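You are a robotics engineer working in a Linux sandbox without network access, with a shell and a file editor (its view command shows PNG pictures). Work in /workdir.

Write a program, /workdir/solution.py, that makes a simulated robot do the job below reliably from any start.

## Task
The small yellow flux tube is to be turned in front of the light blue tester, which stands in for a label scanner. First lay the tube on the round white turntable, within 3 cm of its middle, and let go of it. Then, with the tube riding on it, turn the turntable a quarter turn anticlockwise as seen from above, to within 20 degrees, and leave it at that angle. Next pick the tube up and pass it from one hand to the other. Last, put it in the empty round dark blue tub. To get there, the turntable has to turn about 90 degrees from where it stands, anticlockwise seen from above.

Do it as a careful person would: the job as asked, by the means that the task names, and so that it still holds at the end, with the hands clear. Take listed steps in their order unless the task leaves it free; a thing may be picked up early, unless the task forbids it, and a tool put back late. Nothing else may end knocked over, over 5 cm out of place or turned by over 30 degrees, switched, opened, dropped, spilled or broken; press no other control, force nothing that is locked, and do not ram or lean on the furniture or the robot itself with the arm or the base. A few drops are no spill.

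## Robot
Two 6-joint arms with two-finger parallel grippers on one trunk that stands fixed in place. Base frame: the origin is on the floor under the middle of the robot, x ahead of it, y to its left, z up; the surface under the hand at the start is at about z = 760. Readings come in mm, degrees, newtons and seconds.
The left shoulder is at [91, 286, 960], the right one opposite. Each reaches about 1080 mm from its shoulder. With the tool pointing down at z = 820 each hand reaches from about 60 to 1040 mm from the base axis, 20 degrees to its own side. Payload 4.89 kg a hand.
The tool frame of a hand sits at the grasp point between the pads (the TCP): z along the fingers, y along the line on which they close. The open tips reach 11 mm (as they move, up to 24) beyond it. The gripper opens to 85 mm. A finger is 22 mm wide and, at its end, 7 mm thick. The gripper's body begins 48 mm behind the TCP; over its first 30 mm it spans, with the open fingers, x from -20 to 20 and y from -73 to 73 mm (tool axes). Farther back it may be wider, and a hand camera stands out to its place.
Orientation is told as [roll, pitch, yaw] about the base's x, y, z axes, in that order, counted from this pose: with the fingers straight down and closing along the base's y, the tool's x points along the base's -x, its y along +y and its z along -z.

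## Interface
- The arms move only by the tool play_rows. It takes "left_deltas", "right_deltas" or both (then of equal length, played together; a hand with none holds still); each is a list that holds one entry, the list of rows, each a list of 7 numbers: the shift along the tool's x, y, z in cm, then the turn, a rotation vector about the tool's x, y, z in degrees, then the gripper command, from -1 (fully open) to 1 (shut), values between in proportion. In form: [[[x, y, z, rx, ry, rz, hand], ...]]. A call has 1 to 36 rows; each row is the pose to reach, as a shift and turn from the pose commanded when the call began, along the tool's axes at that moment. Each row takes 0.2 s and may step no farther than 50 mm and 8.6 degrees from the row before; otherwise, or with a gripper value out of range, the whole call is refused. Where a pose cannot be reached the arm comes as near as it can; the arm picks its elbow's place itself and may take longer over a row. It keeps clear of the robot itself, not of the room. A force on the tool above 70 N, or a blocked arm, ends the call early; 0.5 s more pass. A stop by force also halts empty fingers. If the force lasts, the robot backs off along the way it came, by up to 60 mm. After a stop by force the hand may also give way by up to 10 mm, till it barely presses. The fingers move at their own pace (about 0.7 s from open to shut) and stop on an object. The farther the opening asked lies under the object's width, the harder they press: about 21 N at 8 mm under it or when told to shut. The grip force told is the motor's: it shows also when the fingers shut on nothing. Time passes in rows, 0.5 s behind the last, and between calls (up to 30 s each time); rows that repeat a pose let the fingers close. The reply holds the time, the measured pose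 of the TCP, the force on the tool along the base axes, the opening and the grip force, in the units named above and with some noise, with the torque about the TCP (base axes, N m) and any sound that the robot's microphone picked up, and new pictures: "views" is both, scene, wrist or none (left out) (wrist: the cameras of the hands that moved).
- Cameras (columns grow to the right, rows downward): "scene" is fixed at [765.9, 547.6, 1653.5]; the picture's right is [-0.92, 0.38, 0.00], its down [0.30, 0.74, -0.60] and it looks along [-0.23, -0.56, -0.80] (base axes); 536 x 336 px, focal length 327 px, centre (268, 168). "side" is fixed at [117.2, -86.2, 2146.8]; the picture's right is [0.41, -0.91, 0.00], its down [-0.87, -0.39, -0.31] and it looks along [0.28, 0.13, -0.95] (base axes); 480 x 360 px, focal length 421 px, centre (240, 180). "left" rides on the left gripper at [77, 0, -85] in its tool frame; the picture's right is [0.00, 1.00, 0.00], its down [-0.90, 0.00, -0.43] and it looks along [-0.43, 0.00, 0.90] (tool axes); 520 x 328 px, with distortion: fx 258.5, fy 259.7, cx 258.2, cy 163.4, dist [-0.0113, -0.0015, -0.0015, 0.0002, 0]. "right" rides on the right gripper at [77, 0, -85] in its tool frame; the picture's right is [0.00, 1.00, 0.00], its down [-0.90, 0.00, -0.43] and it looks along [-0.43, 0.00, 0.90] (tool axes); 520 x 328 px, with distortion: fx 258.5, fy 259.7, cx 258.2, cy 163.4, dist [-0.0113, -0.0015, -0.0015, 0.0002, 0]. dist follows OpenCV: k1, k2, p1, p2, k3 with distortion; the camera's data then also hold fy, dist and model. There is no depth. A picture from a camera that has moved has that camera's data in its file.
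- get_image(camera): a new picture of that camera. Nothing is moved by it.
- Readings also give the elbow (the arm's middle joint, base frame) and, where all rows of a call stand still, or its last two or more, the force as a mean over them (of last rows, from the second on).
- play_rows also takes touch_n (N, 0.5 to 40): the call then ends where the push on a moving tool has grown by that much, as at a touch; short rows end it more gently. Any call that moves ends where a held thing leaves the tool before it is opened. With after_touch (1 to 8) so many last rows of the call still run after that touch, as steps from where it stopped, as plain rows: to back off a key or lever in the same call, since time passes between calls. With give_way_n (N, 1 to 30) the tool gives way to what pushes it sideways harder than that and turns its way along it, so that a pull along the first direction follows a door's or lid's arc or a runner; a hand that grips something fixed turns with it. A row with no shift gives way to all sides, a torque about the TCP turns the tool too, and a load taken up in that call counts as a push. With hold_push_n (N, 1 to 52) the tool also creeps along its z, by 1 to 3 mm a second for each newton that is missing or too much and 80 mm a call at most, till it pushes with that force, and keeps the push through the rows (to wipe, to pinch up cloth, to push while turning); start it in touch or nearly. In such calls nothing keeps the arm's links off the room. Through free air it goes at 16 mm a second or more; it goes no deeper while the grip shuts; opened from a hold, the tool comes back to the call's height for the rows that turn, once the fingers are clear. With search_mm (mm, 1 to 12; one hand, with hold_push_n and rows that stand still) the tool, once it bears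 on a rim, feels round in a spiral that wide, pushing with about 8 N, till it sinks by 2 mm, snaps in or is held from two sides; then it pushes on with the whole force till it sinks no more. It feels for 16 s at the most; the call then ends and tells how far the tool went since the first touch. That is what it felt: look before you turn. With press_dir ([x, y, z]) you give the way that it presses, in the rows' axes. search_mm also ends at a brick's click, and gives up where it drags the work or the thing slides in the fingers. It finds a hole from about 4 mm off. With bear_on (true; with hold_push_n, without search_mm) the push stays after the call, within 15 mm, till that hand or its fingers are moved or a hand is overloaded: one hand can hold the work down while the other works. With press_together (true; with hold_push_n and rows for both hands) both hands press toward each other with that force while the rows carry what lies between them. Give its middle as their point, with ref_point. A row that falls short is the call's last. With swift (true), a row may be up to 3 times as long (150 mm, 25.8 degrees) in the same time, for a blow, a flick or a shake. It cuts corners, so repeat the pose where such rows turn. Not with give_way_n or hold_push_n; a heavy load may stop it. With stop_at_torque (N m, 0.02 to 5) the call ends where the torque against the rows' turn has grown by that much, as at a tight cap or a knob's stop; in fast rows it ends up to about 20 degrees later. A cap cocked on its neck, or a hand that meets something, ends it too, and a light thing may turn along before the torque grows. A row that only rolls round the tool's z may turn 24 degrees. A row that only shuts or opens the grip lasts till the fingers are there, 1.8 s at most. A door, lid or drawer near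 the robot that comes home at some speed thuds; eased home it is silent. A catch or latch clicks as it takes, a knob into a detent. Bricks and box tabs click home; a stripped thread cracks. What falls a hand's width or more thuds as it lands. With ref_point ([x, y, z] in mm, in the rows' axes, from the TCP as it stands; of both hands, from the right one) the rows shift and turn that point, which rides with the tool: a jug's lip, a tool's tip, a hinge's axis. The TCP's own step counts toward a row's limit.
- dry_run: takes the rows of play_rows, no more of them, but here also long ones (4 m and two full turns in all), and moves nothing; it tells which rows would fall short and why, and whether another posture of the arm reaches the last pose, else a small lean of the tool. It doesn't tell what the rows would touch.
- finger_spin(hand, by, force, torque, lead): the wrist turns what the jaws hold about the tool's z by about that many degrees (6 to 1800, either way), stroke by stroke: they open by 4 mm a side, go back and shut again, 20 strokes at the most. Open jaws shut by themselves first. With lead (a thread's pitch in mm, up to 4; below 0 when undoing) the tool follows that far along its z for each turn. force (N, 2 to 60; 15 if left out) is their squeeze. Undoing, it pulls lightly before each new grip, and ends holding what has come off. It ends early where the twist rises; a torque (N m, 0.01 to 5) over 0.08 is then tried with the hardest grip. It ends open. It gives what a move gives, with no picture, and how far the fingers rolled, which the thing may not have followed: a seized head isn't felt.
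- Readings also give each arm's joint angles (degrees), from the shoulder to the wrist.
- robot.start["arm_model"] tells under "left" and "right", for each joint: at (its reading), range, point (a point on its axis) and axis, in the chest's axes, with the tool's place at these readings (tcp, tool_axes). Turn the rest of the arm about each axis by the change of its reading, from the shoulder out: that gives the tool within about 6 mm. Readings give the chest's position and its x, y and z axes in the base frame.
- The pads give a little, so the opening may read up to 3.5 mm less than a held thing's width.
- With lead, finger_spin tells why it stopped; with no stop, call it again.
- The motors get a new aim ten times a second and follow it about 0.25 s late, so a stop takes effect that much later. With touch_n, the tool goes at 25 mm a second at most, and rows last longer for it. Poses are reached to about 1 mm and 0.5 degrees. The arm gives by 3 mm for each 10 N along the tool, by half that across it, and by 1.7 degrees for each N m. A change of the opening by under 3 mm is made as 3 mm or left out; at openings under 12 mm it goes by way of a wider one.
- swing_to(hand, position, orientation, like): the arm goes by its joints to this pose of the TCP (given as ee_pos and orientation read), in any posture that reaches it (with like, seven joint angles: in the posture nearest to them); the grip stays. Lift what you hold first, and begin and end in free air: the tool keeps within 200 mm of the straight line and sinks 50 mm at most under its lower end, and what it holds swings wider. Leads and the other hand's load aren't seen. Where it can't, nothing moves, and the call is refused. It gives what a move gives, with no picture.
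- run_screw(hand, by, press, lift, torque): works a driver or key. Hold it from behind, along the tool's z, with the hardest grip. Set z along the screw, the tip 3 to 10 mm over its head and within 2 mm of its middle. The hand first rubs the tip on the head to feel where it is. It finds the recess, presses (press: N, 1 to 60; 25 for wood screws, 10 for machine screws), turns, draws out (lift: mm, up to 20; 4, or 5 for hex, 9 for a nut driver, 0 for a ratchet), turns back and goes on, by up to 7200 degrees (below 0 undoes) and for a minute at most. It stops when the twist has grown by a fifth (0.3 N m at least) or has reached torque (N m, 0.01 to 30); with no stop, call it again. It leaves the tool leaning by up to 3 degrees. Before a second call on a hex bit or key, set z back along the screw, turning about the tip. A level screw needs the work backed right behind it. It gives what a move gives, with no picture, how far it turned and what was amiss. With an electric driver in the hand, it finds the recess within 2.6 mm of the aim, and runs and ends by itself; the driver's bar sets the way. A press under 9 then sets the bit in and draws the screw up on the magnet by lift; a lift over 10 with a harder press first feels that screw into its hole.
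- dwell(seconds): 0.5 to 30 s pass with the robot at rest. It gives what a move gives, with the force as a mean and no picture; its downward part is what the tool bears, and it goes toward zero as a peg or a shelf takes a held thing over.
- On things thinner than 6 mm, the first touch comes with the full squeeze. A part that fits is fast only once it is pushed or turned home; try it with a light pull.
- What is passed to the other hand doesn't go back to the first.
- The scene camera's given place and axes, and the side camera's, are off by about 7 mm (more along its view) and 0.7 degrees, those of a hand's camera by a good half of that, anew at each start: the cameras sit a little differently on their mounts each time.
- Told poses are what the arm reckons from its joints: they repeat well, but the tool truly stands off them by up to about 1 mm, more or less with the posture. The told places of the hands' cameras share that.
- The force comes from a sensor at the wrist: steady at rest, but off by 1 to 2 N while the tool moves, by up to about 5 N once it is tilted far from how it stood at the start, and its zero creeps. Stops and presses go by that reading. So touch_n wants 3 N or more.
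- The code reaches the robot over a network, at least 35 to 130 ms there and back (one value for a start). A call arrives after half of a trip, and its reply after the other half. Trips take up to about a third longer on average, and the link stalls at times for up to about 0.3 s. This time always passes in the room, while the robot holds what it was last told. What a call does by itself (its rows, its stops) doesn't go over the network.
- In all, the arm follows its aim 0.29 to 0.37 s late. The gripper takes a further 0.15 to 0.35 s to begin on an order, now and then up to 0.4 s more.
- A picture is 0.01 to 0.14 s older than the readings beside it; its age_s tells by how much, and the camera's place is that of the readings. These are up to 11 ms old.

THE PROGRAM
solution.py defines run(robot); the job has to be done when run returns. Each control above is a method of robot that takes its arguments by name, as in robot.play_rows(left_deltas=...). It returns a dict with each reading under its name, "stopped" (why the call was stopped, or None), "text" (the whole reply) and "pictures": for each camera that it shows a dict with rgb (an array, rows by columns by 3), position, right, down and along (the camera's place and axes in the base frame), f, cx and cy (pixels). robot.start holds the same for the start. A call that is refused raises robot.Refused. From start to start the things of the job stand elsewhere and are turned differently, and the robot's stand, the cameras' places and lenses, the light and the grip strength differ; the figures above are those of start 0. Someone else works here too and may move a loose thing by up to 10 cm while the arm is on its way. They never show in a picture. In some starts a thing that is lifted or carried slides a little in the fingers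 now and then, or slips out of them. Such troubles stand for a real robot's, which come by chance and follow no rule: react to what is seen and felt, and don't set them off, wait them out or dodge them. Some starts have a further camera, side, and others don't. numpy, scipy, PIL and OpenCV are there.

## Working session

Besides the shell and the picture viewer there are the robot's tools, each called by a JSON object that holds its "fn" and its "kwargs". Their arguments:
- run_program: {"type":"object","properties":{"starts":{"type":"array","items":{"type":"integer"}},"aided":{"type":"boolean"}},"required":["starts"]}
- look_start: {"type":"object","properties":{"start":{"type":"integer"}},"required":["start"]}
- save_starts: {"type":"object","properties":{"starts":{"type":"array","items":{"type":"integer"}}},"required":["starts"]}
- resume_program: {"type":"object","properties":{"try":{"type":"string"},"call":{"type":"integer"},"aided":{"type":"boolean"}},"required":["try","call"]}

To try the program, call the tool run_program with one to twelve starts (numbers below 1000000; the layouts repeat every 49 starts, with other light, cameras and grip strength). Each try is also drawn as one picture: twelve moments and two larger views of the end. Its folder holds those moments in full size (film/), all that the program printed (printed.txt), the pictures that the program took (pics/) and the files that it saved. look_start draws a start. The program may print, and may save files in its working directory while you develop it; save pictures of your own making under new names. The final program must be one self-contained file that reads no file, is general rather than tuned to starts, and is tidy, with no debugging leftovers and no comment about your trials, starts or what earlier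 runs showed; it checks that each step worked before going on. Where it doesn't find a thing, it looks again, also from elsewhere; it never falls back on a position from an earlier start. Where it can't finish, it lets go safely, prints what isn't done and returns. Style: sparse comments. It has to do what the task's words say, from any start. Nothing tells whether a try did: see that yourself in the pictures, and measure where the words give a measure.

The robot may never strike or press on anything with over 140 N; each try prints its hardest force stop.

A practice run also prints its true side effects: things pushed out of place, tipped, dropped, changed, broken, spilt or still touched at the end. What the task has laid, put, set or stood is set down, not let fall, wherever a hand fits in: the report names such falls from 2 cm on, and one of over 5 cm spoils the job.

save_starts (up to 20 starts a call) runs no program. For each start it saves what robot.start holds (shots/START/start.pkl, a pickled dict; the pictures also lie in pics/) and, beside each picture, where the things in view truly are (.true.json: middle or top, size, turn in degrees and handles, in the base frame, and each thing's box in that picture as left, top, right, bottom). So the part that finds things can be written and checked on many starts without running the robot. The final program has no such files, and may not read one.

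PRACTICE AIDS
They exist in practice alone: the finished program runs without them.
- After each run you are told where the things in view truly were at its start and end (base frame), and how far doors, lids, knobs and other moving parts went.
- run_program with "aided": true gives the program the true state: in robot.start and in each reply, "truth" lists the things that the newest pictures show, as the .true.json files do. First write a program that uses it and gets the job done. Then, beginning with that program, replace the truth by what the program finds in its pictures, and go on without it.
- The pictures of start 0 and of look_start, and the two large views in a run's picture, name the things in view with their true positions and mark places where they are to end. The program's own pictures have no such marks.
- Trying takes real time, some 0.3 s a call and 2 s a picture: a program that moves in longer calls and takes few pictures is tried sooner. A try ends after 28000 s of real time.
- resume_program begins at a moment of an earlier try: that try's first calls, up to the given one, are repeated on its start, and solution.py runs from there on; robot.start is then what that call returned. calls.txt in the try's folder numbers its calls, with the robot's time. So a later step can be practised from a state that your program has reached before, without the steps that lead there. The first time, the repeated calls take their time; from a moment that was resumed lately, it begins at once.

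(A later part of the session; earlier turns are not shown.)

```bash
cd /workdir && ls && cat build.sh inj.sh && wc -l src/* && cat src/a_head.py src/b_vision.py
```

```text
build.sh
dev
inj.sh
pics
runs
shots
solution.py
src
src_v2
start0
#!/bin/sh
cd /workdir; cat src/a_head.py src/b_vision.py src/c_arm.py src/d_job.py > solution.py
for f in "$@"; do cat dev/$f.py >> solution.py; done
python3 -c "import ast;ast.parse(open('solution.py').read())" && wc -l solution.py
#!/bin/sh
cd /workdir; sed "s/\"PHASE\"/\"$1\"/; s/SEED/${2:-0}/" dev/inject.py > dev/inject_now.py; ./build.sh trace inject_now
  127 src/a_head.py
  173 src/b_vision.py
  133 src/c_arm.py
  396 src/d_job.py
  829 total
"""Lay the flux tube on the turntable, turn it a quarter, pass the tube on and put it in the tub."""
import itertools

import cv2
import numpy as np
from scipy.ndimage import map_coordinates
from scipy.optimize import least_squares
from scipy.spatial.transform import Rotation

# Lengths are in mm, angles in degrees, places in the base frame.
BENCH_Z = 760.0
WORK_X, WORK_Y = (180.0, 1120.0), (-500.0, 700.0)
FACE_R, PLATE_R, PLATE_THICK, STAND_R, STAND_HEIGHT = 97.5, 100.0, 22.0, 80.0, 152.0
TUB_R, TUB_HEIGHT = 48.0, 85.0
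TUBE_HALF = 7.0
OPEN = 40.0
LOOK = 68.0  # from this far back the hand takes its last look at the tube
PAD = np.array([0.0, 0.0, 17.0])
TRIES = 8
LEVEL = (0.01, 0.01, 0.01)
UP = np.array([0.0, 0.0, 1.0])


class Trouble(Exception):
    pass


def rot(axis, angle):
    return Rotation.from_euler(axis, angle, degrees=True).as_matrix()


def turned_by(vector):
    return Rotation.from_rotvec(vector, degrees=True).as_matrix()


def turn_of(axes):
    return Rotation.from_matrix(axes).as_rotvec(degrees=True)


def heading(angle):
    return np.array([np.cos(np.radians(angle)), np.sin(np.radians(angle)), 0.0])


def bearing(vector):
    return float(np.degrees(np.arctan2(vector[1], vector[0])))


def wrap(angle):
    return (angle + 180.0) % 360.0 - 180.0


def flat_distance(a, b):
    return np.linalg.norm((np.asarray(a) - b)[..., :2], axis=-1)


def in_reach(place):
    return WORK_X[0] < place[0] < WORK_X[1] and WORK_Y[0] < place[1] < WORK_Y[1]


def downward(yaw, pitch=0.0, roll=0.0):
    return rot("xyz", [roll, pitch, yaw]) @ np.diag([-1.0, 1.0, -1.0])


class Pose:
    def __init__(self, place, axes=np.eye(3)):
        self.place, self.axes = np.array(place, float), axes

    def __mul__(self, other):
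        return Pose(self.place + self.axes @ other.place, self.axes @ other.axes)

    def inverse(self):
        return Pose(-self.axes.T @ self.place, self.axes.T)

    def moved(self, shift):
        return Pose(self.place + shift, self.axes)

    def back(self, distance):
        return self.moved(-distance * self.axes[:, 2])

    def back_to(self, z):
        return self.back(min((self.place[2] - z) / self.axes[2, 2], 350))

    def at_height(self, z):
        return self.moved((z - self.place[2]) * UP)

    def points(self, local):
        return self.place + np.asarray(local, float) @ self.axes.T

    def direction(self):
        return bearing(self.axes[:, 0])

    def gap(self, other):
        return np.linalg.norm(self.place - other.place), np.linalg.norm(turn_of(self.axes.T @ other.axes))

    def near(self, other, distance, angle):
        return bool(np.all(np.less(self.gap(other), (distance, angle))))


def ring(count):
    return np.array([heading(a) for a in np.arange(count) * 360 / count])


def loft(sections):
    return np.vstack([ring(16)[:, [2, 0, 1]] * [0, w, h] + [x, 0, z] for x, z, w, h in sections])


# The tube's frame: x toward the cap, y across its width. Sections: x, z, half width, half height.
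BODY = loft([(-33.0, -6.0, 10.7, 0.7), (-22.0, -2.5, 10.4, 4.5), (12.0, 0.0, 8.3, 7.0), (17.0, 0.0, 4.5, 4.5)])
CAP = loft([(17.0, 0.0, 6.6, 6.6), (33.0, 0.0, 5.7, 5.7)])
TUBE = np.vstack([BODY, CAP])
PLATE = FACE_R * ring(90)
TUB = np.vstack([TUB_R * ring(45), TUB_R * ring(45) + TUB_HEIGHT * UP])


def corners(x, y, z):
    return np.array(list(itertools.product(x, (-y, y), z)), float)


def tips(opening):
    return corners((-11, 11), opening / 2 + 7, (24 - 0.0015 * opening ** 2,))


def hand_shape(opening):
    """Points of the hand in its tool frame: fingertips, knuckles, linkage, camera and wrist."""
    return np.vstack([tips(opening), corners((-14, 14), opening / 2 + 32, (-28,)),
                      corners((-20, 20), 63 + opening / 8, (-50, -85)), corners((55, 100), 22, (-68, -115)),
                      *(45 * ring(12) - z * UP for z in (90, 130, 170, 210))])


class View:
    """A picture with its camera, which stands off its told place by shift."""

    def __init__(self, picture, shift=np.zeros(3)):
        self.rgb = cv2.GaussianBlur(np.asarray(picture["rgb"], np.float32), (0, 0), 0.6)
        self.size, self.f = self.rgb.shape[1::-1], picture["f"]
        self.matrix = np.array([[self.f, 0, picture["cx"]], [0, picture.get("fy", self.f), picture["cy"]], [0, 0, 1]])
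        self.dist = np.array(picture.get("dist", np.zeros(5)), float)
        self.eye = np.array(picture["position"], float) + shift
        self.axes = np.array([picture[k] for k in ("right", "down", "along")], float)

    def pixels(self, points):
        local = (np.atleast_2d(points) - self.eye) @ self.axes.T
        local = np.c_[np.clip(local[:, :2] / np.maximum(local[:, 2:], 1), -2, 2), np.ones(len(local))]
        return cv2.projectPoints(local, np.zeros(3), np.zeros(3), self.matrix, self.dist)[0][:, 0]

    def on_level(self, pixels, z):
        plain = cv2.undistortPoints(np.array(pixels, float).reshape(-1, 1, 2), self.matrix, self.dist)[:, 0]
        rays = np.c_[plain, np.ones(len(plain))] @ self.axes
        return self.eye + rays * ((z - self.eye[2]) / np.minimum(rays[:, 2:], -0.05))

    def shows(self, pixels):
        return np.all((pixels > 1) & (pixels < np.subtract(self.size, 2)), axis=-1)

    def yellow(self):
        r, g, b = cv2.split(self.rgb)
        chroma = np.minimum(r, g) - b
        return (chroma > 0.25 * np.maximum(r, g) + 3) & (np.abs(r - g) < 0.42 * chroma + 2)

    def blue(self):
        r, g, b = cv2.split(cv2.GaussianBlur(self.rgb, (0, 0), 0.8))
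        return (b - np.maximum(g, 0.9 * r) > 0.17 * b + 1.5) & (g - r < 0.5 * (b - r))

    def edges(self, mask, pixels, normals, reach):
        """Where the region of the mask ends along each normal, and whether it does end there."""
        t = np.arange(-reach - 2.5, reach + 2.6, 0.5)
        line = pixels[:, None] + normals[:, None] * t[:, None]
        at = [line[..., 1], line[..., 0]]
        colour = np.stack([map_coordinates(c, at, order=1, mode="nearest") for c in cv2.split(self.rgb)], -1)
        inside = map_coordinates(mask.astype(np.float32), at, order=1, mode="nearest")
        step = np.linalg.norm(colour[:, 6:-4] - colour[:, 4:-6], axis=-1)
        gate = (inside[:, 1:-9] > 0.5) & (inside[:, 10:] < 0.5) & self.shows(line[:, 5:-5])
        score = step * gate * np.exp(-0.5 * (t[5:-5] / reach) ** 2)
        return line[np.arange(len(line)), score.argmax(1) + 5], score.max(1) > 1.5


def blobs(mask, least):
    count, labels, stats, _ = cv2.connectedComponentsWithStats(mask.astype(np.uint8))
    for i in range(1, count):
        if stats[i, cv2.CC_STAT_AREA] >= least:
            yield labels == i


def outline(view, pose, part, others):
    """Points of a part's outline that the other parts leave free, with their pixels and outward normals."""
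    pixels = view.pixels(pose.points(part))
    corner = cv2.convexHull(pixels.astype(np.float32), returnPoints=False)[:, 0]
    corner = np.r_[corner, corner[0]]
    sides = np.diff(pixels[corner], axis=0)
    run = np.r_[0, np.cumsum(np.linalg.norm(sides, axis=1))]
    at = np.linspace(0, run[-1], len(part), endpoint=False)
    local = np.stack([np.interp(at, run, part[corner, k]) for k in range(3)], 1)
    side = sides[np.searchsorted(run[1:-1], at, side="right")]
    normals = np.c_[side[:, 1], -side[:, 0]] / (np.linalg.norm(side, axis=1, keepdims=True) + 1e-9)
    pixels = view.pixels(pose.points(local))
    free = np.ones(len(local), bool)
    for other in others:
        hull = cv2.convexHull(view.pixels(pose.points(other)).astype(np.float32))
        free &= np.array([cv2.pointPolygonTest(hull, tuple(p), True) < -2 for p in pixels])
    return local, pixels, normals, free


def fit(view, parts, masks, guess, leeway, reaches):
    """Fit a shape to its edges. leeway: how far it may be off the guess, along and about its own axes.

    Returns the pose and, for each part, the share of its outline that is seen where it belongs."""
    def pose_of(d):
        return guess * Pose(d[:3], turned_by(d[3:]))

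    def misses(d):
        return [((view.pixels(pose_of(d).points(x)) - at) * n).sum(1) * found for x, at, n, found, _ in marks]

    def residuals(d):
        miss = np.concatenate(misses(d)) / max(0.6, 0.25 * span)
        return np.r_[0.5 * np.sign(miss) * np.sqrt(np.log1p(miss ** 2)), d / leeway]

    scale = view.f / np.linalg.norm(guess.place - view.eye)
    d = np.zeros(6)
    for reach in reaches:
        span, marks = max(2, round(reach * scale)), []
        for part, mask in zip(parts, masks):
            local, pixels, normals, free = outline(view, pose_of(d), part, [p for p in parts if p is not part])
            at, found = view.edges(mask, pixels, normals, span)
            marks.append((local, at, normals, found & free, max(free.sum(), 1)))
        d = least_squares(residuals, d, method="lm", max_nfev=60).x
    near = max(1.3, 0.6 * reaches[-1] * scale)
    return pose_of(d), [(m[3] & (np.abs(e) < near)).sum() / m[4] for m, e in zip(marks, misses(d))]


def tube_masks(view, pose):
    """Body and cap pixels; before a dark ground, burnt-out pixels count as either."""
    pixels = view.pixels(pose.points(TUBE))
    margin = 0.3 * np.ptp(pixels, axis=0).max() + 3
    low, high = np.clip([pixels.min(0) - margin, pixels.max(0) + margin], 0, np.subtract(view.size, 1)).astype(int)
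    around = np.s_[low[1]:high[1] + 1, low[0]:high[0] + 1]
    r, g, b = cv2.split(view.rgb)
    burnt = (np.minimum(r, g) > 215) & (np.median(view.rgb[around].min(2)) < 140)
    pink = (r - g) / (r + 10) * (b < g + 0.4 * (r - g))
    least = max(0.1, np.median(pink[around]) + 0.08, min(0.6 * np.percentile(pink[around], 99), 0.18))
    return view.yellow() | burnt, (pink > least) | burnt


def fit_tube(view, guess, leeway):
    pose, (body, cap) = fit(view, (BODY, CAP), tube_masks(view, guess), guess, np.array(leeway), (7, 4, 2, 1))
    return pose, (2 * body + cap) / 3


def tube_guesses(view, z):
    """Yellow patches that would have about the size of the tube's body if they lay at this height."""
    for blob in blobs(view.yellow(), 10):
        points = view.on_level(np.argwhere(blob)[:, ::-1], z)
        spread, axes = np.linalg.eigh(np.cov(points[:, :2].T))
        width, length = np.sqrt(12 * np.maximum(spread, 0))
        if 25 < length < 80 and 5 < width < 42 and in_reach(points.mean(0)):
            yield points.mean(0), bearing(axes[:, 1]), np.hypot(np.log(length / 48), 0.5 * np.log(width / 20))


def tubes_in(view, surface):
    """Yields each (pose, score) of a tube that may lie on a surface of about this height."""
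    for middle, angle, _ in sorted(tube_guesses(view, surface + TUBE_HALF), key=lambda g: g[2])[:3]:
        guesses = [Pose(middle + 10 * heading(a), rot("z", a)) for a in (angle, angle + 180)]
        yield max((fit_tube(view, g, [10, 10, 8, 8, 2, 15]) for g in guesses), key=lambda f: f[1])


def round_guesses(view, tone, radius, levels):
    """Places where, on each of these levels, the tone falls off outward across a circle of this radius."""
    step = 5
    x, y = np.meshgrid(np.arange(*WORK_X, step), np.arange(*WORK_Y, step))
    offset = np.arange(-int(1.3 * radius / step), int(1.3 * radius / step) + 1) * step / radius
    out = np.hypot(*np.meshgrid(offset, offset)) - 1
    kernel = -np.sign(out) * (np.abs(out) < 0.3) / np.maximum(out + 1, 0.5)
    match = 0
    for z in levels:
        pixels = view.pixels(np.c_[x.ravel(), y.ravel(), np.full(x.size, z)]).reshape(*x.shape, 2)
        level = cv2.remap(tone.astype(np.float32), pixels.astype(np.float32), None, cv2.INTER_LINEAR)
        match = match + cv2.filter2D(level, -1, kernel / kernel[kernel > 0].sum()) / len(levels)
    peaks = (match == cv2.dilate(match, np.ones((11, 11)))) & (match > 0.08)
    return [Pose([x[peaks][i], y[peaks][i], levels[0]]) for i in np.argsort(-match[peaks])[:3]]


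def plates_in(view):
    """Yields each (pose, score) of a level white disc; its size in the picture gives its height."""
    white = view.rgb.min(2)
    for guess in round_guesses(view, white / 255, FACE_R, [BENCH_Z + STAND_HEIGHT]):
        face = np.percentile(map_coordinates(white, view.pixels(guess.points(0.7 * PLATE)).T[::-1], order=0), 70)
        if face > 100:
            pose, (share,) = fit(view, [PLATE], [white > 0.6 * face], guess, [20, 20, 20, *LEVEL], (25, 12, 5, 2.5))
            yield pose, share


def tubs_in(view):
    """Yields each (pose of its foot, score) of a dark blue tub on the bench."""
    blue, rim = view.blue(), BENCH_Z + TUB_HEIGHT
    for guess in round_guesses(view, blue, TUB_R, [rim]) + round_guesses(view, blue, TUB_R, [rim, BENCH_Z]):
        pose, (share,) = fit(view, [TUB], [blue], guess.at_height(BENCH_Z), [20, 20, 4, *LEVEL], (20, 10, 5, 2))
        yield pose, share


def best(found, least):
    pose, score = max(found, key=lambda f: f[1], default=(None, 0))
    return pose if score >= least else None
```

```bash
cd /workdir && cat src/c_arm.py
```

```text
class Arm:
    def __init__(self, robot, readings, name, rest):
        self.robot, self.readings, self.name = robot, readings, name
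        self.rest = Pose(rest, downward(0))
        self.asked = 85.0
        self.camera_shift = np.zeros(3)
        self.held = None  # the tube's pose in the tool frame
        self.lost = None  # the tube's pose when it slipped out
        model = robot.start["arm_model"][name]
        point, axis = np.array(model["point"]), np.array(model["axis"])
        self.shoulder = point[0] + robot.start["chest position"]
        self.length = np.linalg.norm(np.cross(np.diff(point[[1, 3, 4]], axis=0), axis[1]), axis=1).sum()
        self.wrist_aside = (point[5] - point[0]) @ axis[1]
        self.wrist_length = abs((point[6] - point[5]) @ axis[5])
        self.hand_length = abs((model["tcp"] - point[5]) @ axis[6])

    @property
    def pose(self):
        roll, pitch, yaw = self.readings[f"{self.name}_orientation"]
        return Pose(self.readings[f"{self.name}_ee_pos"], downward(yaw, pitch, roll))

    @property
    def opening(self):
        return self.readings[f"{self.name}_opening"]

    def lack(self, pose):
        """By how much the arm is too short for this pose, if the elbow is to keep a little bend."""
        wrist = pose.back(self.hand_length).place - self.shoulder
        across = heading(bearing(wrist) + np.degrees(np.arccos(self.wrist_aside / flat_distance(wrist, 0))))
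        link = np.cross(pose.axes[:, 2], across)
        forearm_end = wrist - self.wrist_length * link / np.linalg.norm(link)
        return np.linalg.norm(np.cross(forearm_end, across)) - 0.985 * self.length

    def within_reach(self, pose):
        while self.lack(pose) > 0:
            pose = pose.moved(10 * heading(bearing(self.shoulder - pose.place)))
        return pose

    def grips_tube(self):
        return 1.5 < self.opening < 27 and self.readings[f"{self.name}_grip_force"] > 5

    def check_grip(self):
        if self.held is not None and not self.grips_tube():
            self.lost, self.held = self.pose * self.held, None
            raise Trouble(f"the tube slipped out of the {self.name} hand")

    def play(self, poses, **options):
        """Returns why the arm stopped early, if it did."""
        for first in range(0, len(poses), 36):
            steps = [self.pose.inverse() * pose for pose in poses[first:first + 36]]
            rows = [np.r_[s.place / 10, turn_of(s.axes), 1 - self.asked / 42.5].tolist() for s in steps]
            self.readings.update(self.robot.play_rows(**{f"{self.name}_deltas": [rows]}, **options))
            stopped = self.readings["stopped"]
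            if stopped and self.held is not None:
                self.readings.update(self.robot.dwell(seconds=0.5))
            self.check_grip()
            if stopped:
                return stopped
        return None

    def path(self, goal, step, eased):
        """Turns are counted from the upright hand, so that the wrist never passes through a half turn."""
        start, upright = self.pose, downward(0)
        a, b = turn_of(start.axes @ upright), turn_of(goal.axes @ upright)
        rows = max(start.gap(goal)[0] / step, np.linalg.norm(b - a) / 8, 1) * (1.5 if eased else 1)
        t = np.linspace(0, 1, int(np.ceil(rows)) + 1)[1:]
        t = np.r_[t * t * (3 - 2 * t) if eased else t, 1]
        return [Pose(start.place + k * (goal.place - start.place), turned_by(a + k * (b - a)) @ upright) for k in t]

    def move(self, goal, step=45.0):
        for _ in range(2):
            stopped = self.play(self.path(goal, step, True))
            if stopped:
                raise Trouble(f"the {self.name} arm was stopped: {stopped}")
            if self.pose.near(goal, 5, 3):
                return
        raise Trouble(f"the {self.name} arm can't reach {goal.place.round()}")

    def feel(self, goal, step=2.0, force=3.0):
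        """Moves slowly; tells whether it touched something on the way."""
        return bool(self.play(self.path(goal, step, False), touch_n=force))

    def creep(self, goal):
        if self.feel(goal, 5.0, 6.0):
            raise Trouble(f"something is in the way of the {self.name} hand")

    def rise(self, z):
        if self.pose.place[2] < z - 5:
            self.move(self.within_reach(self.pose.back_to(z)))

    def grip(self, opening):
        self.asked, self.held = opening, None
        self.play([self.pose] * 2)
        if abs(self.opening - opening) > 3 and not self.grips_tube():
            self.readings.update(self.robot.dwell(seconds=0.7))

    def release(self):
        self.grip(max(self.opening + 7, 20))

    def look(self):
        picture = self.robot.get_image(camera=self.name)["pictures"][self.name]
        return View(picture, self.pose.axes @ self.camera_shift)

    def see_held(self, expected):
        """The tube's pose in the tool frame, where it may have slid or swung between the pads; None if unseen."""
        view = self.look()
        found = []
        for swing, slide in itertools.product((0, 30, -30), (0, 8, -8, 16, -16)):
            guess = self.pose * Pose(PAD, rot("y", swing)) * expected.moved(-PAD) * Pose([slide, 0, 0])
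            found.append(fit_tube(view, guess, [8, 4, 5, 4, 15, 2]))
            if found[-1][1] > 0.82:
                break
        tube = best(found, 0.55)
        return tube and self.pose.inverse() * tube

    def take_hold(self, expected):
        self.grip(0)
        if not self.grips_tube():
            self.grip(OPEN)
            raise Trouble(f"the {self.name} hand missed the tube")
        self.held = expected

    def follow_held(self):
        self.held = self.see_held(self.held) or self.held

    def calibrate(self, surface):
        """The tube just gripped lies on this surface, midway between the pads: the rest is the camera's offset."""
        too_high = (self.pose * self.held).place[2] - TUBE_HALF - surface
        error = np.clip([0, -self.held.place[1], -too_high / self.pose.axes[2, 2]], -12, 12)
        self.camera_shift = self.camera_shift + error
        self.held = self.held.moved(error)
```

```bash
cd /workdir && cat src/d_job.py
```

```text
class Job:
    PASS_YAW = -105.0

    def __init__(self, robot):
        self.robot = robot
        readings = dict(robot.start)
        self.giver = Arm(robot, readings, "left", [520, 400, 1100])
        self.taker = Arm(robot, readings, "right", [480, -230, 1100])
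        self.fixed_cameras = [name for name in ("scene", "side") if name in robot.start["pictures"]]
        views = [View(picture) for picture in robot.start["pictures"].values()]
        self.plate = best((f for view in views for f in plates_in(view)), 0.5)
        self.tub = best((f for view in views for f in tubs_in(view)), 0.3)
        self.tube = best((f for view in views for f in self.lying_tubes(view)), 0.7)
        self.tried = []
        self.laid_direction = None
        self.turned = 0.0
        self.passed = False

    @property
    def clear_z(self):
        return (self.plate.place[2] if self.plate else BENCH_Z + STAND_HEIGHT) + 85

    def travel(self, arm, goal):
        arm.rise(self.clear_z)
        arm.move(goal)

    def park(self, arm):
        if not arm.pose.near(arm.rest, 10, 5):
            self.travel(arm, arm.rest)

    def on_plate(self, tube):
        return (self.plate is not None and flat_distance(tube.place, self.plate.place) < PLATE_R
                and tube.place[2] > self.plate.place[2] - 20)

    def lying_tubes(self, view):
        yield from tubes_in(view, BENCH_Z)
        if self.plate and view.eye[2] > self.plate.place[2] + 50:
            yield from (f for f in tubes_in(view, self.plate.place[2]) if self.on_plate(f[0]))

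    def viewpoints(self, arm, finder, last, above):
        """Over where the thing was last seen, then over what the fixed cameras show, then all round."""
        if last:
            yield above(last)
        self.park(arm)
        pictures = [self.robot.get_image(camera=name)["pictures"][name] for name in self.fixed_cameras]
        found = [f for picture in pictures for f in finder(View(picture)) if f[1] > 0.45]
        for pose, _ in sorted(found, key=lambda f: -f[1])[:3]:
            yield above(pose)
        if self.plate:
            for yaw in (-90, 0, 90):
                yield Pose(self.plate.place - 110 * heading(yaw) + 150 * UP, downward(yaw))
        for x, y in ((800, 350), (550, 300), (400, 50), (400, -180), (700, -150), (900, 50)):
            yield Pose([x, y, self.clear_z + 100], downward(0))

    def search(self, arm, what, finder, least, last, above):
        self.park(self.taker if arm is self.giver else self.giver)
        for viewpoint in self.viewpoints(arm, finder, last, above):
            self.travel(arm, arm.within_reach(viewpoint))
            found = best(finder(arm.look()), least)
            if found:
                return found
        raise Trouble(f"the {what} can't be found")

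    def over_plate(self, yaw, plate=None):
        return Pose((plate or self.plate).place + 90 * UP, downward(yaw))

    def view_plate(self, arm, yaw):
        """Goes over the turntable, also if that has been moved, and returns the picture."""
        for _ in range(3):
            self.travel(arm, self.over_plate(yaw))
            view, before = arm.look(), self.plate
            self.plate = best(plates_in(view), 0.45) or self.search(
                arm, "turntable", plates_in, 0.45, None, lambda plate: self.over_plate(yaw, plate))
            if self.plate.gap(before)[0] < 20:
                return view
        raise Trouble("the turntable isn't seen at one place")

    def survey(self):
        """Two views of the turntable with the hand turned between them give the hand camera's offset."""
        arm = self.giver
        arm.asked = OPEN
        self.plate = self.search(arm, "turntable", plates_in, 0.45, self.plate, lambda p: self.over_plate(20, p))
        sights = []
        for yaw in (20, -100):
            self.view_plate(arm, yaw)
            sights.append((arm.pose.axes[:2, :2], self.plate.place[:2]))
        (axes_a, a), (axes_b, b) = sights
        shift = np.r_[np.linalg.solve(axes_a - axes_b, b - a), 0]
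        if np.linalg.norm(shift) > 18:
            raise Trouble("the turntable isn't seen at one place")
        arm.camera_shift = arm.camera_shift + shift
        self.plate = self.plate.moved(arm.pose.axes @ shift)

    def clearance(self, points):
        posts = [(self.plate, PLATE_R, -PLATE_THICK, 0), (self.plate, STAND_R, -STAND_HEIGHT, 0)]
        posts += [(self.tub, TUB_R, 0, TUB_HEIGHT)] if self.tub else []
        gaps = []
        for pose, radius, low, high in posts:
            z = points[:, 2] - pose.place[2]
            gaps.append(np.max([flat_distance(points, pose.place) - radius, low - z, z - high], axis=0).min())
        return min(gaps)

    def want(self, arm, hand):
        """By how much the hand lacks reach or room to come in to this pose; below zero, there is some to spare."""
        lack = max(arm.lack(hand), arm.lack(hand.back_to(self.clear_z)))
        if hand.place[2] > self.plate.place[2]:
            return lack
        shape = hand_shape(arm.asked)
        return max(lack, 10 - self.clearance(np.vstack([hand.back(d).points(shape) for d in range(0, 200, 12)])))

    def choose(self, arm, hands):
        """Of these (cost, pose), the best once room, reach, failed tries and the hand's present pose are counted."""
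        least, chosen = np.inf, None
        for cost, hand in sorted(hands, key=lambda h: h[0]):
            yaw = abs(bearing(-hand.axes[:, 0]))
            if cost < least and yaw < 140:
                cost += 0.05 * yaw + 100 * max(0, self.want(arm, hand))
                cost += 70 * sum(hand.near(tried, 15, 8) for tried in self.tried)
                cost += 0 if arm.pose.near(hand.back(LOOK), 20, 8) else 30
                if cost < least:
                    least, chosen = cost, hand
        return chosen

    @staticmethod
    def grasps(tube, along, tail_down):
        """Hand poses with the tube's edges between the pads and the fingertips on the surface.

        along: the place on the tube; tail_down: how far its tail should hang once the hand is upright."""
        twists = ((0, 0), (0, 25), (0, -25), (10, 0), (-10, 0))
        for flip, pitch, (roll, skew) in itertools.product((1, -1), (0, 15, -15, 30, -30), twists):
            yaw = tube.direction() + 90 * (1 - flip) + skew
            hand = Pose(tube.points([along, 0, 0]), downward(yaw, pitch, roll)).back(PAD[2])
            hand = hand.moved((tube.place[2] - TUBE_HALF - hand.points(tips(OPEN))[:, 2].min()) * UP)
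            yield abs(flip * pitch - tail_down) + 3 * abs(roll) + abs(skew), hand

    def shoulder_grasps(self, tube):
        """For passing it on, the tube is best held at its shoulder, with the cap toward the camera."""
        for cost, hand in self.grasps(tube, 14, 0):
            yield cost + (0 if hand.axes[:, 0] @ tube.axes[:, 0] > 0 else 60), hand

    @staticmethod
    def presses(tube):
        """Hand poses with the lowest edge of the shut fingertips on top of the tube."""
        for yaw, pitch, roll in itertools.product(range(-135, 136, 15), (0, 15, -15, 30, -30), (0, 20, -20, 40, -40)):
            if np.hypot(pitch, roll) < 45:
                hand = Pose(tube.points([0, 0, TUBE_HALF - 2]), downward(yaw, pitch, roll))
                ends = tips(0) @ hand.axes.T
                yield np.hypot(pitch, roll), hand.moved(-ends[ends[:, 2] < ends[:, 2].min() + 1].mean(0))

    def find_tube(self, arm, hands):
        if arm.lost:
            surface = self.plate.place[2] if self.on_plate(arm.lost) else BENCH_Z
            self.tube = Pose(arm.lost.place, rot("z", arm.lost.direction())).at_height(surface + TUBE_HALF)
            arm.lost = None
        self.tube = self.search(arm, "tube", self.lying_tubes, 0.75, self.tube,
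                                lambda tube: self.choose(arm, hands(tube)).back_to(self.clear_z))

    def approach(self, arm, hands):
        """Comes in along the fingers' line until a close look agrees with the plan."""
        planned = None
        for _ in range(6):
            hand = self.choose(arm, hands(self.tube))
            if self.want(arm, hand) > 6:
                raise Trouble("the hand has no room at the tube")
            if planned and hand.near(planned, 8, 6):
                return hand
            if not arm.pose.near(hand.back(LOOK), 20, 8):
                self.travel(arm, arm.within_reach(hand.back_to(self.clear_z)))
            if arm.feel(hand.back(LOOK), 5, 6):
                self.tried.append(hand)
                raise Trouble("something is in the way to the tube")
            seen = best(self.lying_tubes(arm.look()), 0.7)
            planned = seen and hand
            if seen:
                self.tube = seen
            else:
                self.find_tube(arm, hands)
        raise Trouble("the tube isn't seen at one place")

    def pull_out(self, arm):
        """Shut fingertips press lightly on the tube and draw it to where there is more room."""
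        arm.asked = 0
        hand = self.approach(arm, self.presses)
        self.tried.append(hand)
        shift = min(65 * ring(18), key=lambda s: self.want(arm, hand.moved(s)))
        hand = hand.moved(-0.03 * shift)
        arm.creep(hand.back(10).moved(10 * UP))
        arm.feel(hand.moved(-15 * UP))
        pressed = arm.pose.moved(-1.5 * UP)
        arm.move(pressed)
        arm.feel(pressed.moved(shift), 4, 15)
        arm.move(arm.pose.moved(15 * UP))
        arm.rise(self.clear_z)
        self.tube = self.tube.moved(shift)
        arm.asked = OPEN

    def pick(self, arm, hands):
        arm.asked = OPEN
        self.find_tube(arm, hands)
        if self.want(arm, self.choose(arm, hands(self.tube))) > 2 and not self.on_plate(self.tube):
            self.pull_out(arm)
            self.find_tube(arm, hands)
        grasp = self.approach(arm, hands)
        self.tried.append(grasp)
        arm.creep(grasp.back(28))
        if not arm.feel(grasp.back(-15)):
            raise Trouble("the fingers find no surface under the tube")
        surface = arm.pose.points(tips(OPEN))[:, 2].min()
        arm.move(arm.pose.moved(2 * UP))
        tube = arm.pose.inverse() * self.tube
        into_line = turned_by(np.degrees(np.cross(tube.axes[:, 1], [0, np.sign(tube.axes[1, 1]), 0])))
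        arm.take_hold(Pose(tube.place * [1, 0, 1], into_line @ tube.axes))
        arm.held = arm.see_held(arm.held)
        if arm.held is None:
            arm.grip(OPEN)
            raise Trouble("the tube isn't seen between the fingers")
        arm.calibrate(surface)
        self.tried.clear()

    def set_on_plate(self, arm, turn_to_come):
        """Lays the tube in the middle, such that after the turn its tail points toward the other hand."""
        tail = bearing(-(downward(0) @ arm.held.axes)[:, 0]) + turn_to_come
        yaw = min(range(-130, 71, 5), key=lambda a: abs(wrap(tail + a - self.PASS_YAW)))
        self.view_plate(arm, yaw)
        arm.follow_held()
        sag = np.degrees(np.arctan(arm.held.axes[2, 0] / arm.held.axes[0, 0]))
        hand = Pose(self.plate.place, downward(yaw, np.clip(sag, -30, 30) if abs(sag) > 10 else 0))
        hand = hand.moved(hand.place - (hand * arm.held).place)
        lowest = np.vstack([(hand * arm.held).points(TUBE), hand.points(tips(arm.opening))])[:, 2].min()
        hand = hand.moved((self.plate.place[2] - lowest) * UP)
        arm.move(hand.moved(20 * UP), 25)
        if not arm.feel(hand.moved(-15 * UP)):
            raise Trouble("the turntable isn't felt under the tube")
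        self.tube = arm.pose * arm.held
        arm.grip(OPEN)

    def tube_on_plate(self):
        view = self.view_plate(self.giver, self.PASS_YAW)
        tube = best(tubes_in(view, self.plate.place[2]), 0.6)
        if tube is None or not self.on_plate(tube):
            raise Trouble("the tube isn't on the turntable")
        self.tube = tube
        return flat_distance(tube.place, self.plate.place)

    def lay(self):
        arm = self.giver
        if arm.held is None:
            self.pick(arm, lambda tube: self.grasps(tube, 3, 0))
        self.set_on_plate(arm, 90)
        if self.tube_on_plate() > 20:
            raise Trouble("the tube isn't in the middle of the turntable")
        self.laid_direction = self.tube.direction()

    def drag_plate(self, angle):
        """Shut fingertips press lightly on the plate, clear of the tube, and lead it round."""
        arm = self.giver

        def at(a, height):
            return Pose(self.plate.place + 68 * heading(a) + height * UP, downward(wrap(a - 180)))

        first = 130 - angle / 2
        arm.asked = 0
        arm.move(at(first, 75))
        arm.move(at(first, 42), 25)
        if not arm.feel(at(first, 8)):
            raise Trouble("the turntable isn't felt")
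        height = arm.pose.place[2] - self.plate.place[2]
        arc = [at(a, height) for a in np.linspace(first, first + angle, int(abs(angle) / 3.4) + 2)]
        arm.play(arc[:1] * 3 + arc + arc[-1:] * 2, hold_push_n=7)
        self.turned += wrap(bearing(arm.pose.place - self.plate.place) - first)
        arm.move(arm.pose.moved(40 * UP), 20)
        arm.asked = OPEN

    def turn(self):
        """The tube that rides on the plate shows how far that has turned."""
        for _ in range(4):
            if abs(90 - self.turned) < 7:
                return
            self.drag_plate(np.clip(90 - self.turned, -95, 95))
            if self.tube_on_plate() < 25:
                self.turned = wrap(self.tube.direction() - self.laid_direction)
        if abs(90 - self.turned) > 12:
            raise Trouble(f"the turntable stands at {self.turned:.0f} degrees")

    def hand_over(self):
        giver, taker = self.giver, self.taker
        if self.passed:
            return
        if giver.held is None:
            self.pick(giver, self.shoulder_grasps)
        self.travel(giver, Pose(self.over_plate(0).place, downward(self.PASS_YAW, -25)))
        giver.follow_held()
        tube = giver.pose * giver.held
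        if giver.held.axes[0, 0] < 0.92 or giver.held.place[0] > -9:
            self.set_on_plate(giver, 0)
            raise Trouble("the tube's tail doesn't stand out of the hand")
        # The tail is taken by its flat faces: held by its edges, it rolls between the pads.
        meeting = (tube * Pose([-10, 0, -2], rot("zyz", [90, 90, -25]))).back(23)
        taker.asked = 34
        self.travel(taker, meeting.back(150))
        taker.move(meeting.back(45), 25)
        giver.check_grip()
        giver.follow_held()
        if (giver.pose * giver.held).gap(tube)[0] > 5:
            raise Trouble("the tube has slid in the hand")
        if taker.feel(meeting, 4, 5):
            raise Trouble("the hands touch")
        giver.check_grip()
        taker.take_hold(taker.pose.inverse() * giver.pose * giver.held)
        giver.grip(OPEN + 5)
        taker.check_grip()
        self.passed = True
        giver.move(giver.pose.moved(30 * UP - 50 * heading(self.PASS_YAW)), 25)

    def in_tub(self):
        arm = self.taker
        self.travel(arm, Pose(self.tub.place + [45, 0, 240], downward(0)))
        view = arm.look()
        self.tub = best(tubs_in(view), 0.3) or self.tub
        patches = [view.on_level(np.argwhere(blob)[:, ::-1], BENCH_Z + 15) for blob in blobs(view.yellow(), 60)]
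        return any(flat_distance(patch.mean(0), self.tub.place) < TUB_R for patch in patches)

    def over_tub(self, tub, height):
        """Knuckles in the middle of the tub, but shifted so that the tube too goes in."""
        hand = Pose(tub.place, downward(0)).at_height(BENCH_Z + height)
        if self.taker.held is None:
            return hand
        x = (hand * self.taker.held).points(TUBE)[:, 0] - tub.place[0]
        return hand.moved([np.clip(0, 12 - TUB_R - x.min(), TUB_R - 12 - x.max()), 0, 0])

    def put_in_tub(self):
        arm = self.taker
        if arm.held is None:
            if self.tub and self.in_tub():
                return
            self.pick(arm, lambda tube: self.grasps(tube, 10, 30))
        self.tub = self.search(arm, "tub", tubs_in, 0.33, self.tub, lambda tub: self.over_tub(tub, 230))
        arm.follow_held()
        for _ in range(4):
            arm.move(self.over_tub(self.tub, TUB_HEIGHT + 90), 30)
            seen = best(tubs_in(arm.look()), 0.3)
            if seen is None:
                raise Trouble("the tub has gone from under the hand")
            before, self.tub = self.tub, seen
            if flat_distance(before.place, seen.place) < 5:
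                break
        else:
            raise Trouble("the tub isn't seen at one place")
        arm.creep(self.over_tub(self.tub, TUB_HEIGHT + 5))
        arm.feel(self.over_tub(self.tub, TUB_HEIGHT - 20))
        arm.release()
        arm.move(arm.pose.moved(40 * UP), 8)
        if not self.in_tub():
            raise Trouble("the tube isn't in the tub")

    def withdraw(self):
        for arm in (self.taker, self.giver):
            if arm.held is None and not arm.pose.near(arm.rest, 10, 5):
                arm.move(arm.within_reach(arm.pose.back(60)), 20)

    def persist(self, step):
        for attempt in range(1, TRIES + 1):
            try:
                if attempt > 1:
                    self.withdraw()
                return step()
            except Trouble as trouble:
                if attempt == TRIES:
                    raise
                print(f"Trying again: {trouble}.")

    def let_go(self):
        for arm in sorted((self.taker, self.giver), key=lambda a: a.held is not None):
            if arm.held is not None:
                arm.feel(arm.pose.at_height(BENCH_Z), 4)
                arm.release()
            self.park(arm)


def run(robot):
    job = Job(robot)
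    steps = [("find the turntable", job.survey), ("lay the tube on it", job.lay), ("turn it a quarter", job.turn),
             ("pass the tube to the other hand", job.hand_over), ("put the tube in the tub", job.put_in_tub)]
    try:
        while steps:
            job.persist(steps[0][1])
            steps.pop(0)
        print(f"Done: the turntable was turned by {job.turned:.0f} degrees and the tube is in the tub.")
    except (Trouble, robot.Refused) as trouble:
        print(f"Not done: {'; '.join(name for name, _ in steps)} ({trouble}).")
    try:
        job.let_go()
    except (Trouble, robot.Refused) as trouble:
        print(f"The hands aren't back at rest: {trouble}.")
```

```bash
cd /workdir && cat dev/ed.py dev/t_map3.py dev/trace.py dev/inject.py dev/cram.py dev/sum.py; ls dev runs | head -150
```

```text
def sub(path, old, new):
    s=open(path).read(); assert s.count(old)==1,(path,old,s.count(old)); open(path,'w').write(s.replace(old,new))
H='src/a_head.py'; V='src/b_vision.py'; A='src/c_arm.py'; J='src/d_job.py'
import sys;sys.path.insert(0,'dev');sys.path.insert(0,'.')
import pickle,numpy as np,time,itertools
import solution as S
from multiprocessing import Pool
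class R: start=pickle.load(open('shots/0/start.pkl','rb'))
job=S.Job(R); arm=job.giver
def hands(t,op,pitches,twists,alongs):
    for flip,pitch,(roll,skew),along in itertools.product((1,-1),pitches,twists,alongs):
        yaw=S.wrap(t.direction()+90*(1-flip)+skew)
        if abs(yaw)>140: continue
        h=S.Pose(t.points([along,0,0]),S.downward(yaw,pitch,roll)).back(17)
        yield h.moved((760-h.points(S.tips(op))[:,2].min())*S.UP)
P3=(0,15,-15,30,-30);P4=P3+(40,-40)
T0=((0,0),(0,25),(0,-25),(10,0),(-10,0))
SETS=[(40,P3,T0,(3,)),(40,P4,T0,(3,)),(40,P4,T0,(-5,14)),(50,P4,((0,38),(0,-38)),(-5,3,14)),(40,P4,[(a,b) for a in (10,-10) for b in (25,-25)],(-5,3,14)),(60,P4,((0,50),(0,-50)),(-5,3,14,25))]
def cell(a):
    plate,b,r=a; job.plate=S.Pose(plate); o=''
    for phi in (0,45,70,90,110,135):
        t=S.Pose([*(job.plate.place+r*S.heading(b))[:2],767],S.rot('z',b+phi)); c='x'
        for n,(op,*rest) in enumerate(SETS):
            arm.asked=op
            if any(job.want(arm,h)<=5 for h in hands(t,op,*rest)): c=str(n); break
        o+=c
    return o
rs=(100,110,120,130,140,160,190,230,280)
with Pool(8) as p:
  for plate in ([827,92,912],[757,92,912]):
    print(plate,rs)
    for b in (20,40,60,90,130,200):
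        print(f'{b:3}',*p.map(cell,[(plate,b,r) for r in rs]))


# ---- development trace ----
_out = []
def _f(x):
    if isinstance(x, Pose):
        e = Rotation.from_matrix(x.axes).as_euler('xyz', degrees=True)
        return f"P{x.place.round(1).tolist()}{e.round().astype(int).tolist()}".replace(' ', '')
    if isinstance(x, np.ndarray): return str(x.round(1).tolist())
    if isinstance(x, float): return f"{x:.2f}"
    if isinstance(x, (Arm, Job, View)): return getattr(x, 'name', '')
    if callable(x) or isinstance(x, list): return ''
    return str(x)[:110]
def _wrap(cls, name, extra=lambda *a: ''):
    fn = getattr(cls, name)
    def w(*a, **k):
        try:
            r = fn(*a, **k)
        except Exception as e:
            _out.append(f"{name} {' '.join(map(_f, a))} !! {e!r}"); raise
        _out.append(f"{name} {' '.join(map(_f, a))} -> {_f(r)} {extra(*a)}")
        return r
    setattr(cls, name, w)
_st = lambda s, *a: f"t={s.readings['time']} at{np.round(s.pose.place,1).tolist()} op={s.opening} g={s.readings[s.name+'_grip_force']} F={s.readings[s.name+'_contact_force']} {(s.readings['stopped'] or '')[:200]}"
for _n in ('move', 'feel', 'grip'): _wrap(Arm, _n, _st)
_wrap(Arm, 'see_held'); _wrap(Arm, 'calibrate', lambda s, *a: _f(s.camera_shift)); _wrap(Arm, 'check_grip') if 0 else None
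for _n in ('survey', 'approach', 'tube_on_plate', 'turn', 'in_tub', 'drag_plate'):
    _wrap(Job, _n, lambda s, *a: f"plate={_f(s.plate)} tube={_f(s.tube)} tub={_f(s.tub)} turned={s.turned:.1f} shift={_f(s.giver.camera_shift)}")
_best = best
def best(found, least):
    found = list(found); r = _best(found, least)
    _out.append(f"  best {[round(float(f[1]),2) for f in found]} least {least} -> {_f(r)}")
    return r
_run = run
class _Spy:
    def __init__(s, r): s._r = r; s.log = []; s.n = 0; s.last = r.start
    def __getattr__(s, k):
        a = getattr(s._r, k)
        if k not in ('play_rows', 'get_image', 'dwell'): return a
        def w(**kw):
            r = a(**kw); s.n += 1
            if k == 'get_image':
                c = kw['camera']; t = r.get('truth')
                _out.append(f"  [pic {len(s.log)} call {s.n}] {c} " + ' '.join(f"{x['name'][-4:]}={x.get('centre')},{x.get('now', x.get('yaw'))},{x.get('tilt','')}" for x in (t or []) if x['name'] in ('yellow flux tube', 'turntable', 'dark blue tub')))
                s.log.append(dict(tag='', cam=c, pic=r['pictures'][c], truth=t, state={q: v for q, v in s.last.items() if q not in ('pictures', 'truth', 'text', 'arm_model')}))
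            else:
                s.last = r
                if r['stopped'] and 'as much as was asked' not in r['stopped']: _out.append(f"  [call {s.n}] STOP {r['stopped']}")
                for line in r['text'].split('\n'):
                    if 'sound' in line or 'heard' in line: _out.append(f"  [call {s.n}] {line}")
            return r
        return w
def run(robot):
    import pickle, traceback
    spy = _Spy(robot)
    try: _run(spy)
    except Exception: print(traceback.format_exc())
    open('out.txt', 'w').write('\n'.join(_out)); pickle.dump(spy.log, open('log.pkl', 'wb'))


# ---- development: drop the tube on purpose ----
_PHASE = "PHASE"
_state = dict(done=False, job=None, rng=None)
_init = Job.__init__
def _init2(s, robot):
    _init(s, robot); _state.update(job=s, done=False, rng=np.random.default_rng(int(robot.start['pictures']['scene']['rgb'].sum()) + SEED))
Job.__init__ = _init2
_play = Arm.play
def _play2(s, poses, **o):
    job = _state['job']
    phase = 'tub' if s.name == 'right' else 'lay' if job.laid_direction is None else 'pass'
    far = np.linalg.norm((poses[-1].place - s.pose.place)[:2])
    turn = poses[-1].gap(s.pose)[1]
    if not _state['done'] and s.held is not None and phase == _PHASE and (far > 100 or turn > 15) and not o:
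        _state['done'] = True
        k = max(1, int(len(poses) * _state['rng'].uniform(0.15, 0.8)))
        rows = [np.r_[q.place / 10, turn_of(q.axes), 1 if i < k - 2 else 0.1].tolist() for i, q in enumerate(s.pose.inverse() * p for p in poses[:k] + [poses[k - 1]] * 4)]
        s.readings.update(s.robot.play_rows(**{f"{s.name}_deltas": [rows]}))
        s.readings.update(s.robot.play_rows(**{f"{s.name}_deltas": [[[0, 0, 0, 0, 0, 0, 1]] * 6]}))
        print("INJECTED drop at", s.pose.place.round())
        s.check_grip()
    return _play(s, poses, **o)
Arm.play = _play2


# ---- development: shove the tube to the stator first; stop after laying ----
_survey = Job.survey
def _survey2(s):
    _survey(s); arm = s.giver
    rng = np.random.default_rng(int(s.robot.start['pictures']['scene']['rgb'].sum()))
    r = rng.uniform(104, 114)
    for _ in range(4):
        arm.asked = 0
        s.find_tube(arm, s.presses)
        b = bearing(s.tube.place - s.plate.place); gap = flat_distance(s.tube.place, s.plate.place) - r
        if gap < 6: break
        shift = -gap * heading(b)
        hand = s.approach(arm, lambda t: [(c + 100 * max(0, s.want(arm, h.moved(shift))), h) for c, h in s.presses(t)])
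        shift = -(flat_distance(s.tube.place, s.plate.place) - r) * heading(b)
        arm.creep(hand.back(10).moved(10 * UP)); arm.feel(hand.moved(-15 * UP))
        p = arm.pose.moved(-1.5 * UP); arm.move(p); arm.feel(p.moved(shift), 4, 15); arm.move(arm.pose.moved(15 * UP)); arm.rise(s.clear_z)
        s.tube = s.tube.moved(shift)
    print(f"CRAMMED want r={r:.0f}: r={flat_distance(s.tube.place, s.plate.place):.0f} bearing {b:.0f} dir {wrap(s.tube.direction()-b):.0f}")
    s.pull_out(arm); s.find_tube(arm, s.presses); print(f"now r={flat_distance(s.tube.place, s.plate.place):.0f}")
Job.survey = _survey2
Job.turn = Job.hand_over = Job.put_in_tub = lambda s: None
_pull = Job.pull_out
def _pull2(s, arm):
    r = flat_distance(s.tube.place, s.plate.place); _pull(s, arm); print(f"PULL from r={r:.0f}")
Job.pull_out = _pull2
import sys,glob,re,numpy as np
P=lambda s:[np.array(eval(x)) for x in re.findall(r'P(\[[^\]]*\])',s)]
for r in sorted(sum((glob.glob(a) for a in sys.argv[1:]),[]),key=lambda r:(r[:8],int(r.split('start')[1]))):
    L=open(r+'/out.txt').read().split('\n'); o=[]
    t0=P(L[2]); tub0=P(L[1]); marg={}
    for l in L[3:]:
        if l.startswith('  best'):
            sc=eval(re.search(r'\[.*?\]',l)[0]); k=re.search(r'least (\S+)',l)[1]
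            marg[k]=min(marg.get(k,1),max(sc,default=0))
        elif l.startswith('approach') and t0 and 'tube=' in l:
            d=np.linalg.norm((P(l.split('tube=')[1])[0]-t0[0])[:2]); t0=None; o.append(f'mv{d:.0f}')
        elif l.startswith('see_held'):
            p=P(l); e=re.findall(r'\]\[(.*?)\]',l)
            if len(p)<2: o.append('UNSEEN')
            elif np.abs(p[1]-p[0]).max()>4 or abs(eval(e[0])[1]-eval(e[1])[1])>8: o.append(f'{l[9]}{(p[1]-p[0]).round().astype(int).tolist()}p{eval(e[1])[1]-eval(e[0])[1]}'.replace(' ',''))
        elif l.startswith('feel right') and 'P[' in l and P(l)[0][2]<835: o.append('tub'+re.search(r'-> (.)',l)[1]+re.search(r'at\[.*?, .*?, (.*?)\]',l)[1])
        elif l.startswith('grip right 2'): o.append(re.search(r'op=\S+',l)[0])
        elif l.startswith('in_tub') and tub0 and 'tub=' in l: o.append(f"tubmv{np.linalg.norm((P(l.split('tub=')[1])[0]-tub0[0])[:2]):.0f}")
        elif l.startswith('drag_plate'): o.append('drag'+l.split()[1][:-3])
        elif 'STOP' in l or 'sound' in l or '!!' in l: o.append(l.strip()[:100])
    print(r[5:],' '.join(o),'|',' '.join(f'{k}:{v}' for k,v in marg.items()))
dev:
a_head_old.py
b_vision_old.py
cam.py
cram.py
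data.py
e1.py
e2.py
e3.py
e4.py
ed.py
fix.pkl
inject.py
inject_now.py
kin.py
last_full.py
lib.py
m1.png
m2.png
m3.png
mont.py
rel.py
study.py
sum.py
summ.py
t_dims.py
t_fix.py
t_hand.py
t_held.py
t_map.py
t_map2.py
t_map3.py
t_ov.py
t_pass.py
t_reach.py
t_reach2.py
t_scores.py
t_tube.py
t_tubv.py
trace.py
v.png
v1.png
vl.py
vm.py

runs:
004_start1
005_start4
006_start3
007_start10
007_start12
007_start13
007_start2
007_start5
007_start6
007_start7
007_start9
008_start5
009_start4
009_start5
010_start49
010_start50
010_start51
010_start52
010_start53
010_start54
010_start55
010_start56
010_start57
010_start58
010_start59
010_start60
011_start53
012_start53
012_start55
013_start61
013_start62
013_start63
013_start64
013_start65
013_start66
013_start67
013_start68
013_start69
013_start70
013_start71
013_start72
014_start64
014_start67
014_start71
015_start1
015_start2
015_start3
015_start4
015_start5
015_start6
016_start69
016_start70
017_start69
018_start69
019_start1
019_start61
019_start66
019_start68
020_start61
020_start66
020_start68
020_start69
```

```bash
cd /workdir && ./build.sh && time python3 dev/t_map3.py
```

```text
829 solution.py
[827, 92, 912] (100, 110, 120, 130, 140, 160, 190, 230, 280)
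 20 xxxxxx x22xxx xxx4xx x3223x x3113x x30103 x30000 3x3000 3xx311
 40 5xxxxx 502xxx 40015x 40003x 20003x 000003 000000 000000 030000
 60 003xxx 0015xx 00015x 00003x 00003x 000000 000000 000000 000000
 90 003x52 001550 000130 000000 000000 000000 000000 000000 000000
130 003x52 001520 000100 000000 000000 000000 000000 000000 000000
200 003x52 001520 000100 000000 000000 000000 000000 000000 000000
[757, 92, 912] (100, 110, 120, 130, 140, 160, 190, 230, 280)
 20 xxxxxx x22xxx 40215x 40103x 40003x 400003 000000 000000 010000
 40 323xxx 2015xx 00015x 00003x 00003x 000000 000000 000000 000000
 60 003xx5 0015x5 000153 000033 000033 000000 000000 000000 000000
 90 003x52 001530 000130 000000 000000 000000 000000 000000 000000
130 003x52 001520 000100 000000 000000 000000 000000 000000 000000
200 003x52 001520 000100 000000 000000 000000 000000 000000 000000
real	0m34.442s
user	0m59.809s
sys	0m0.292s
```

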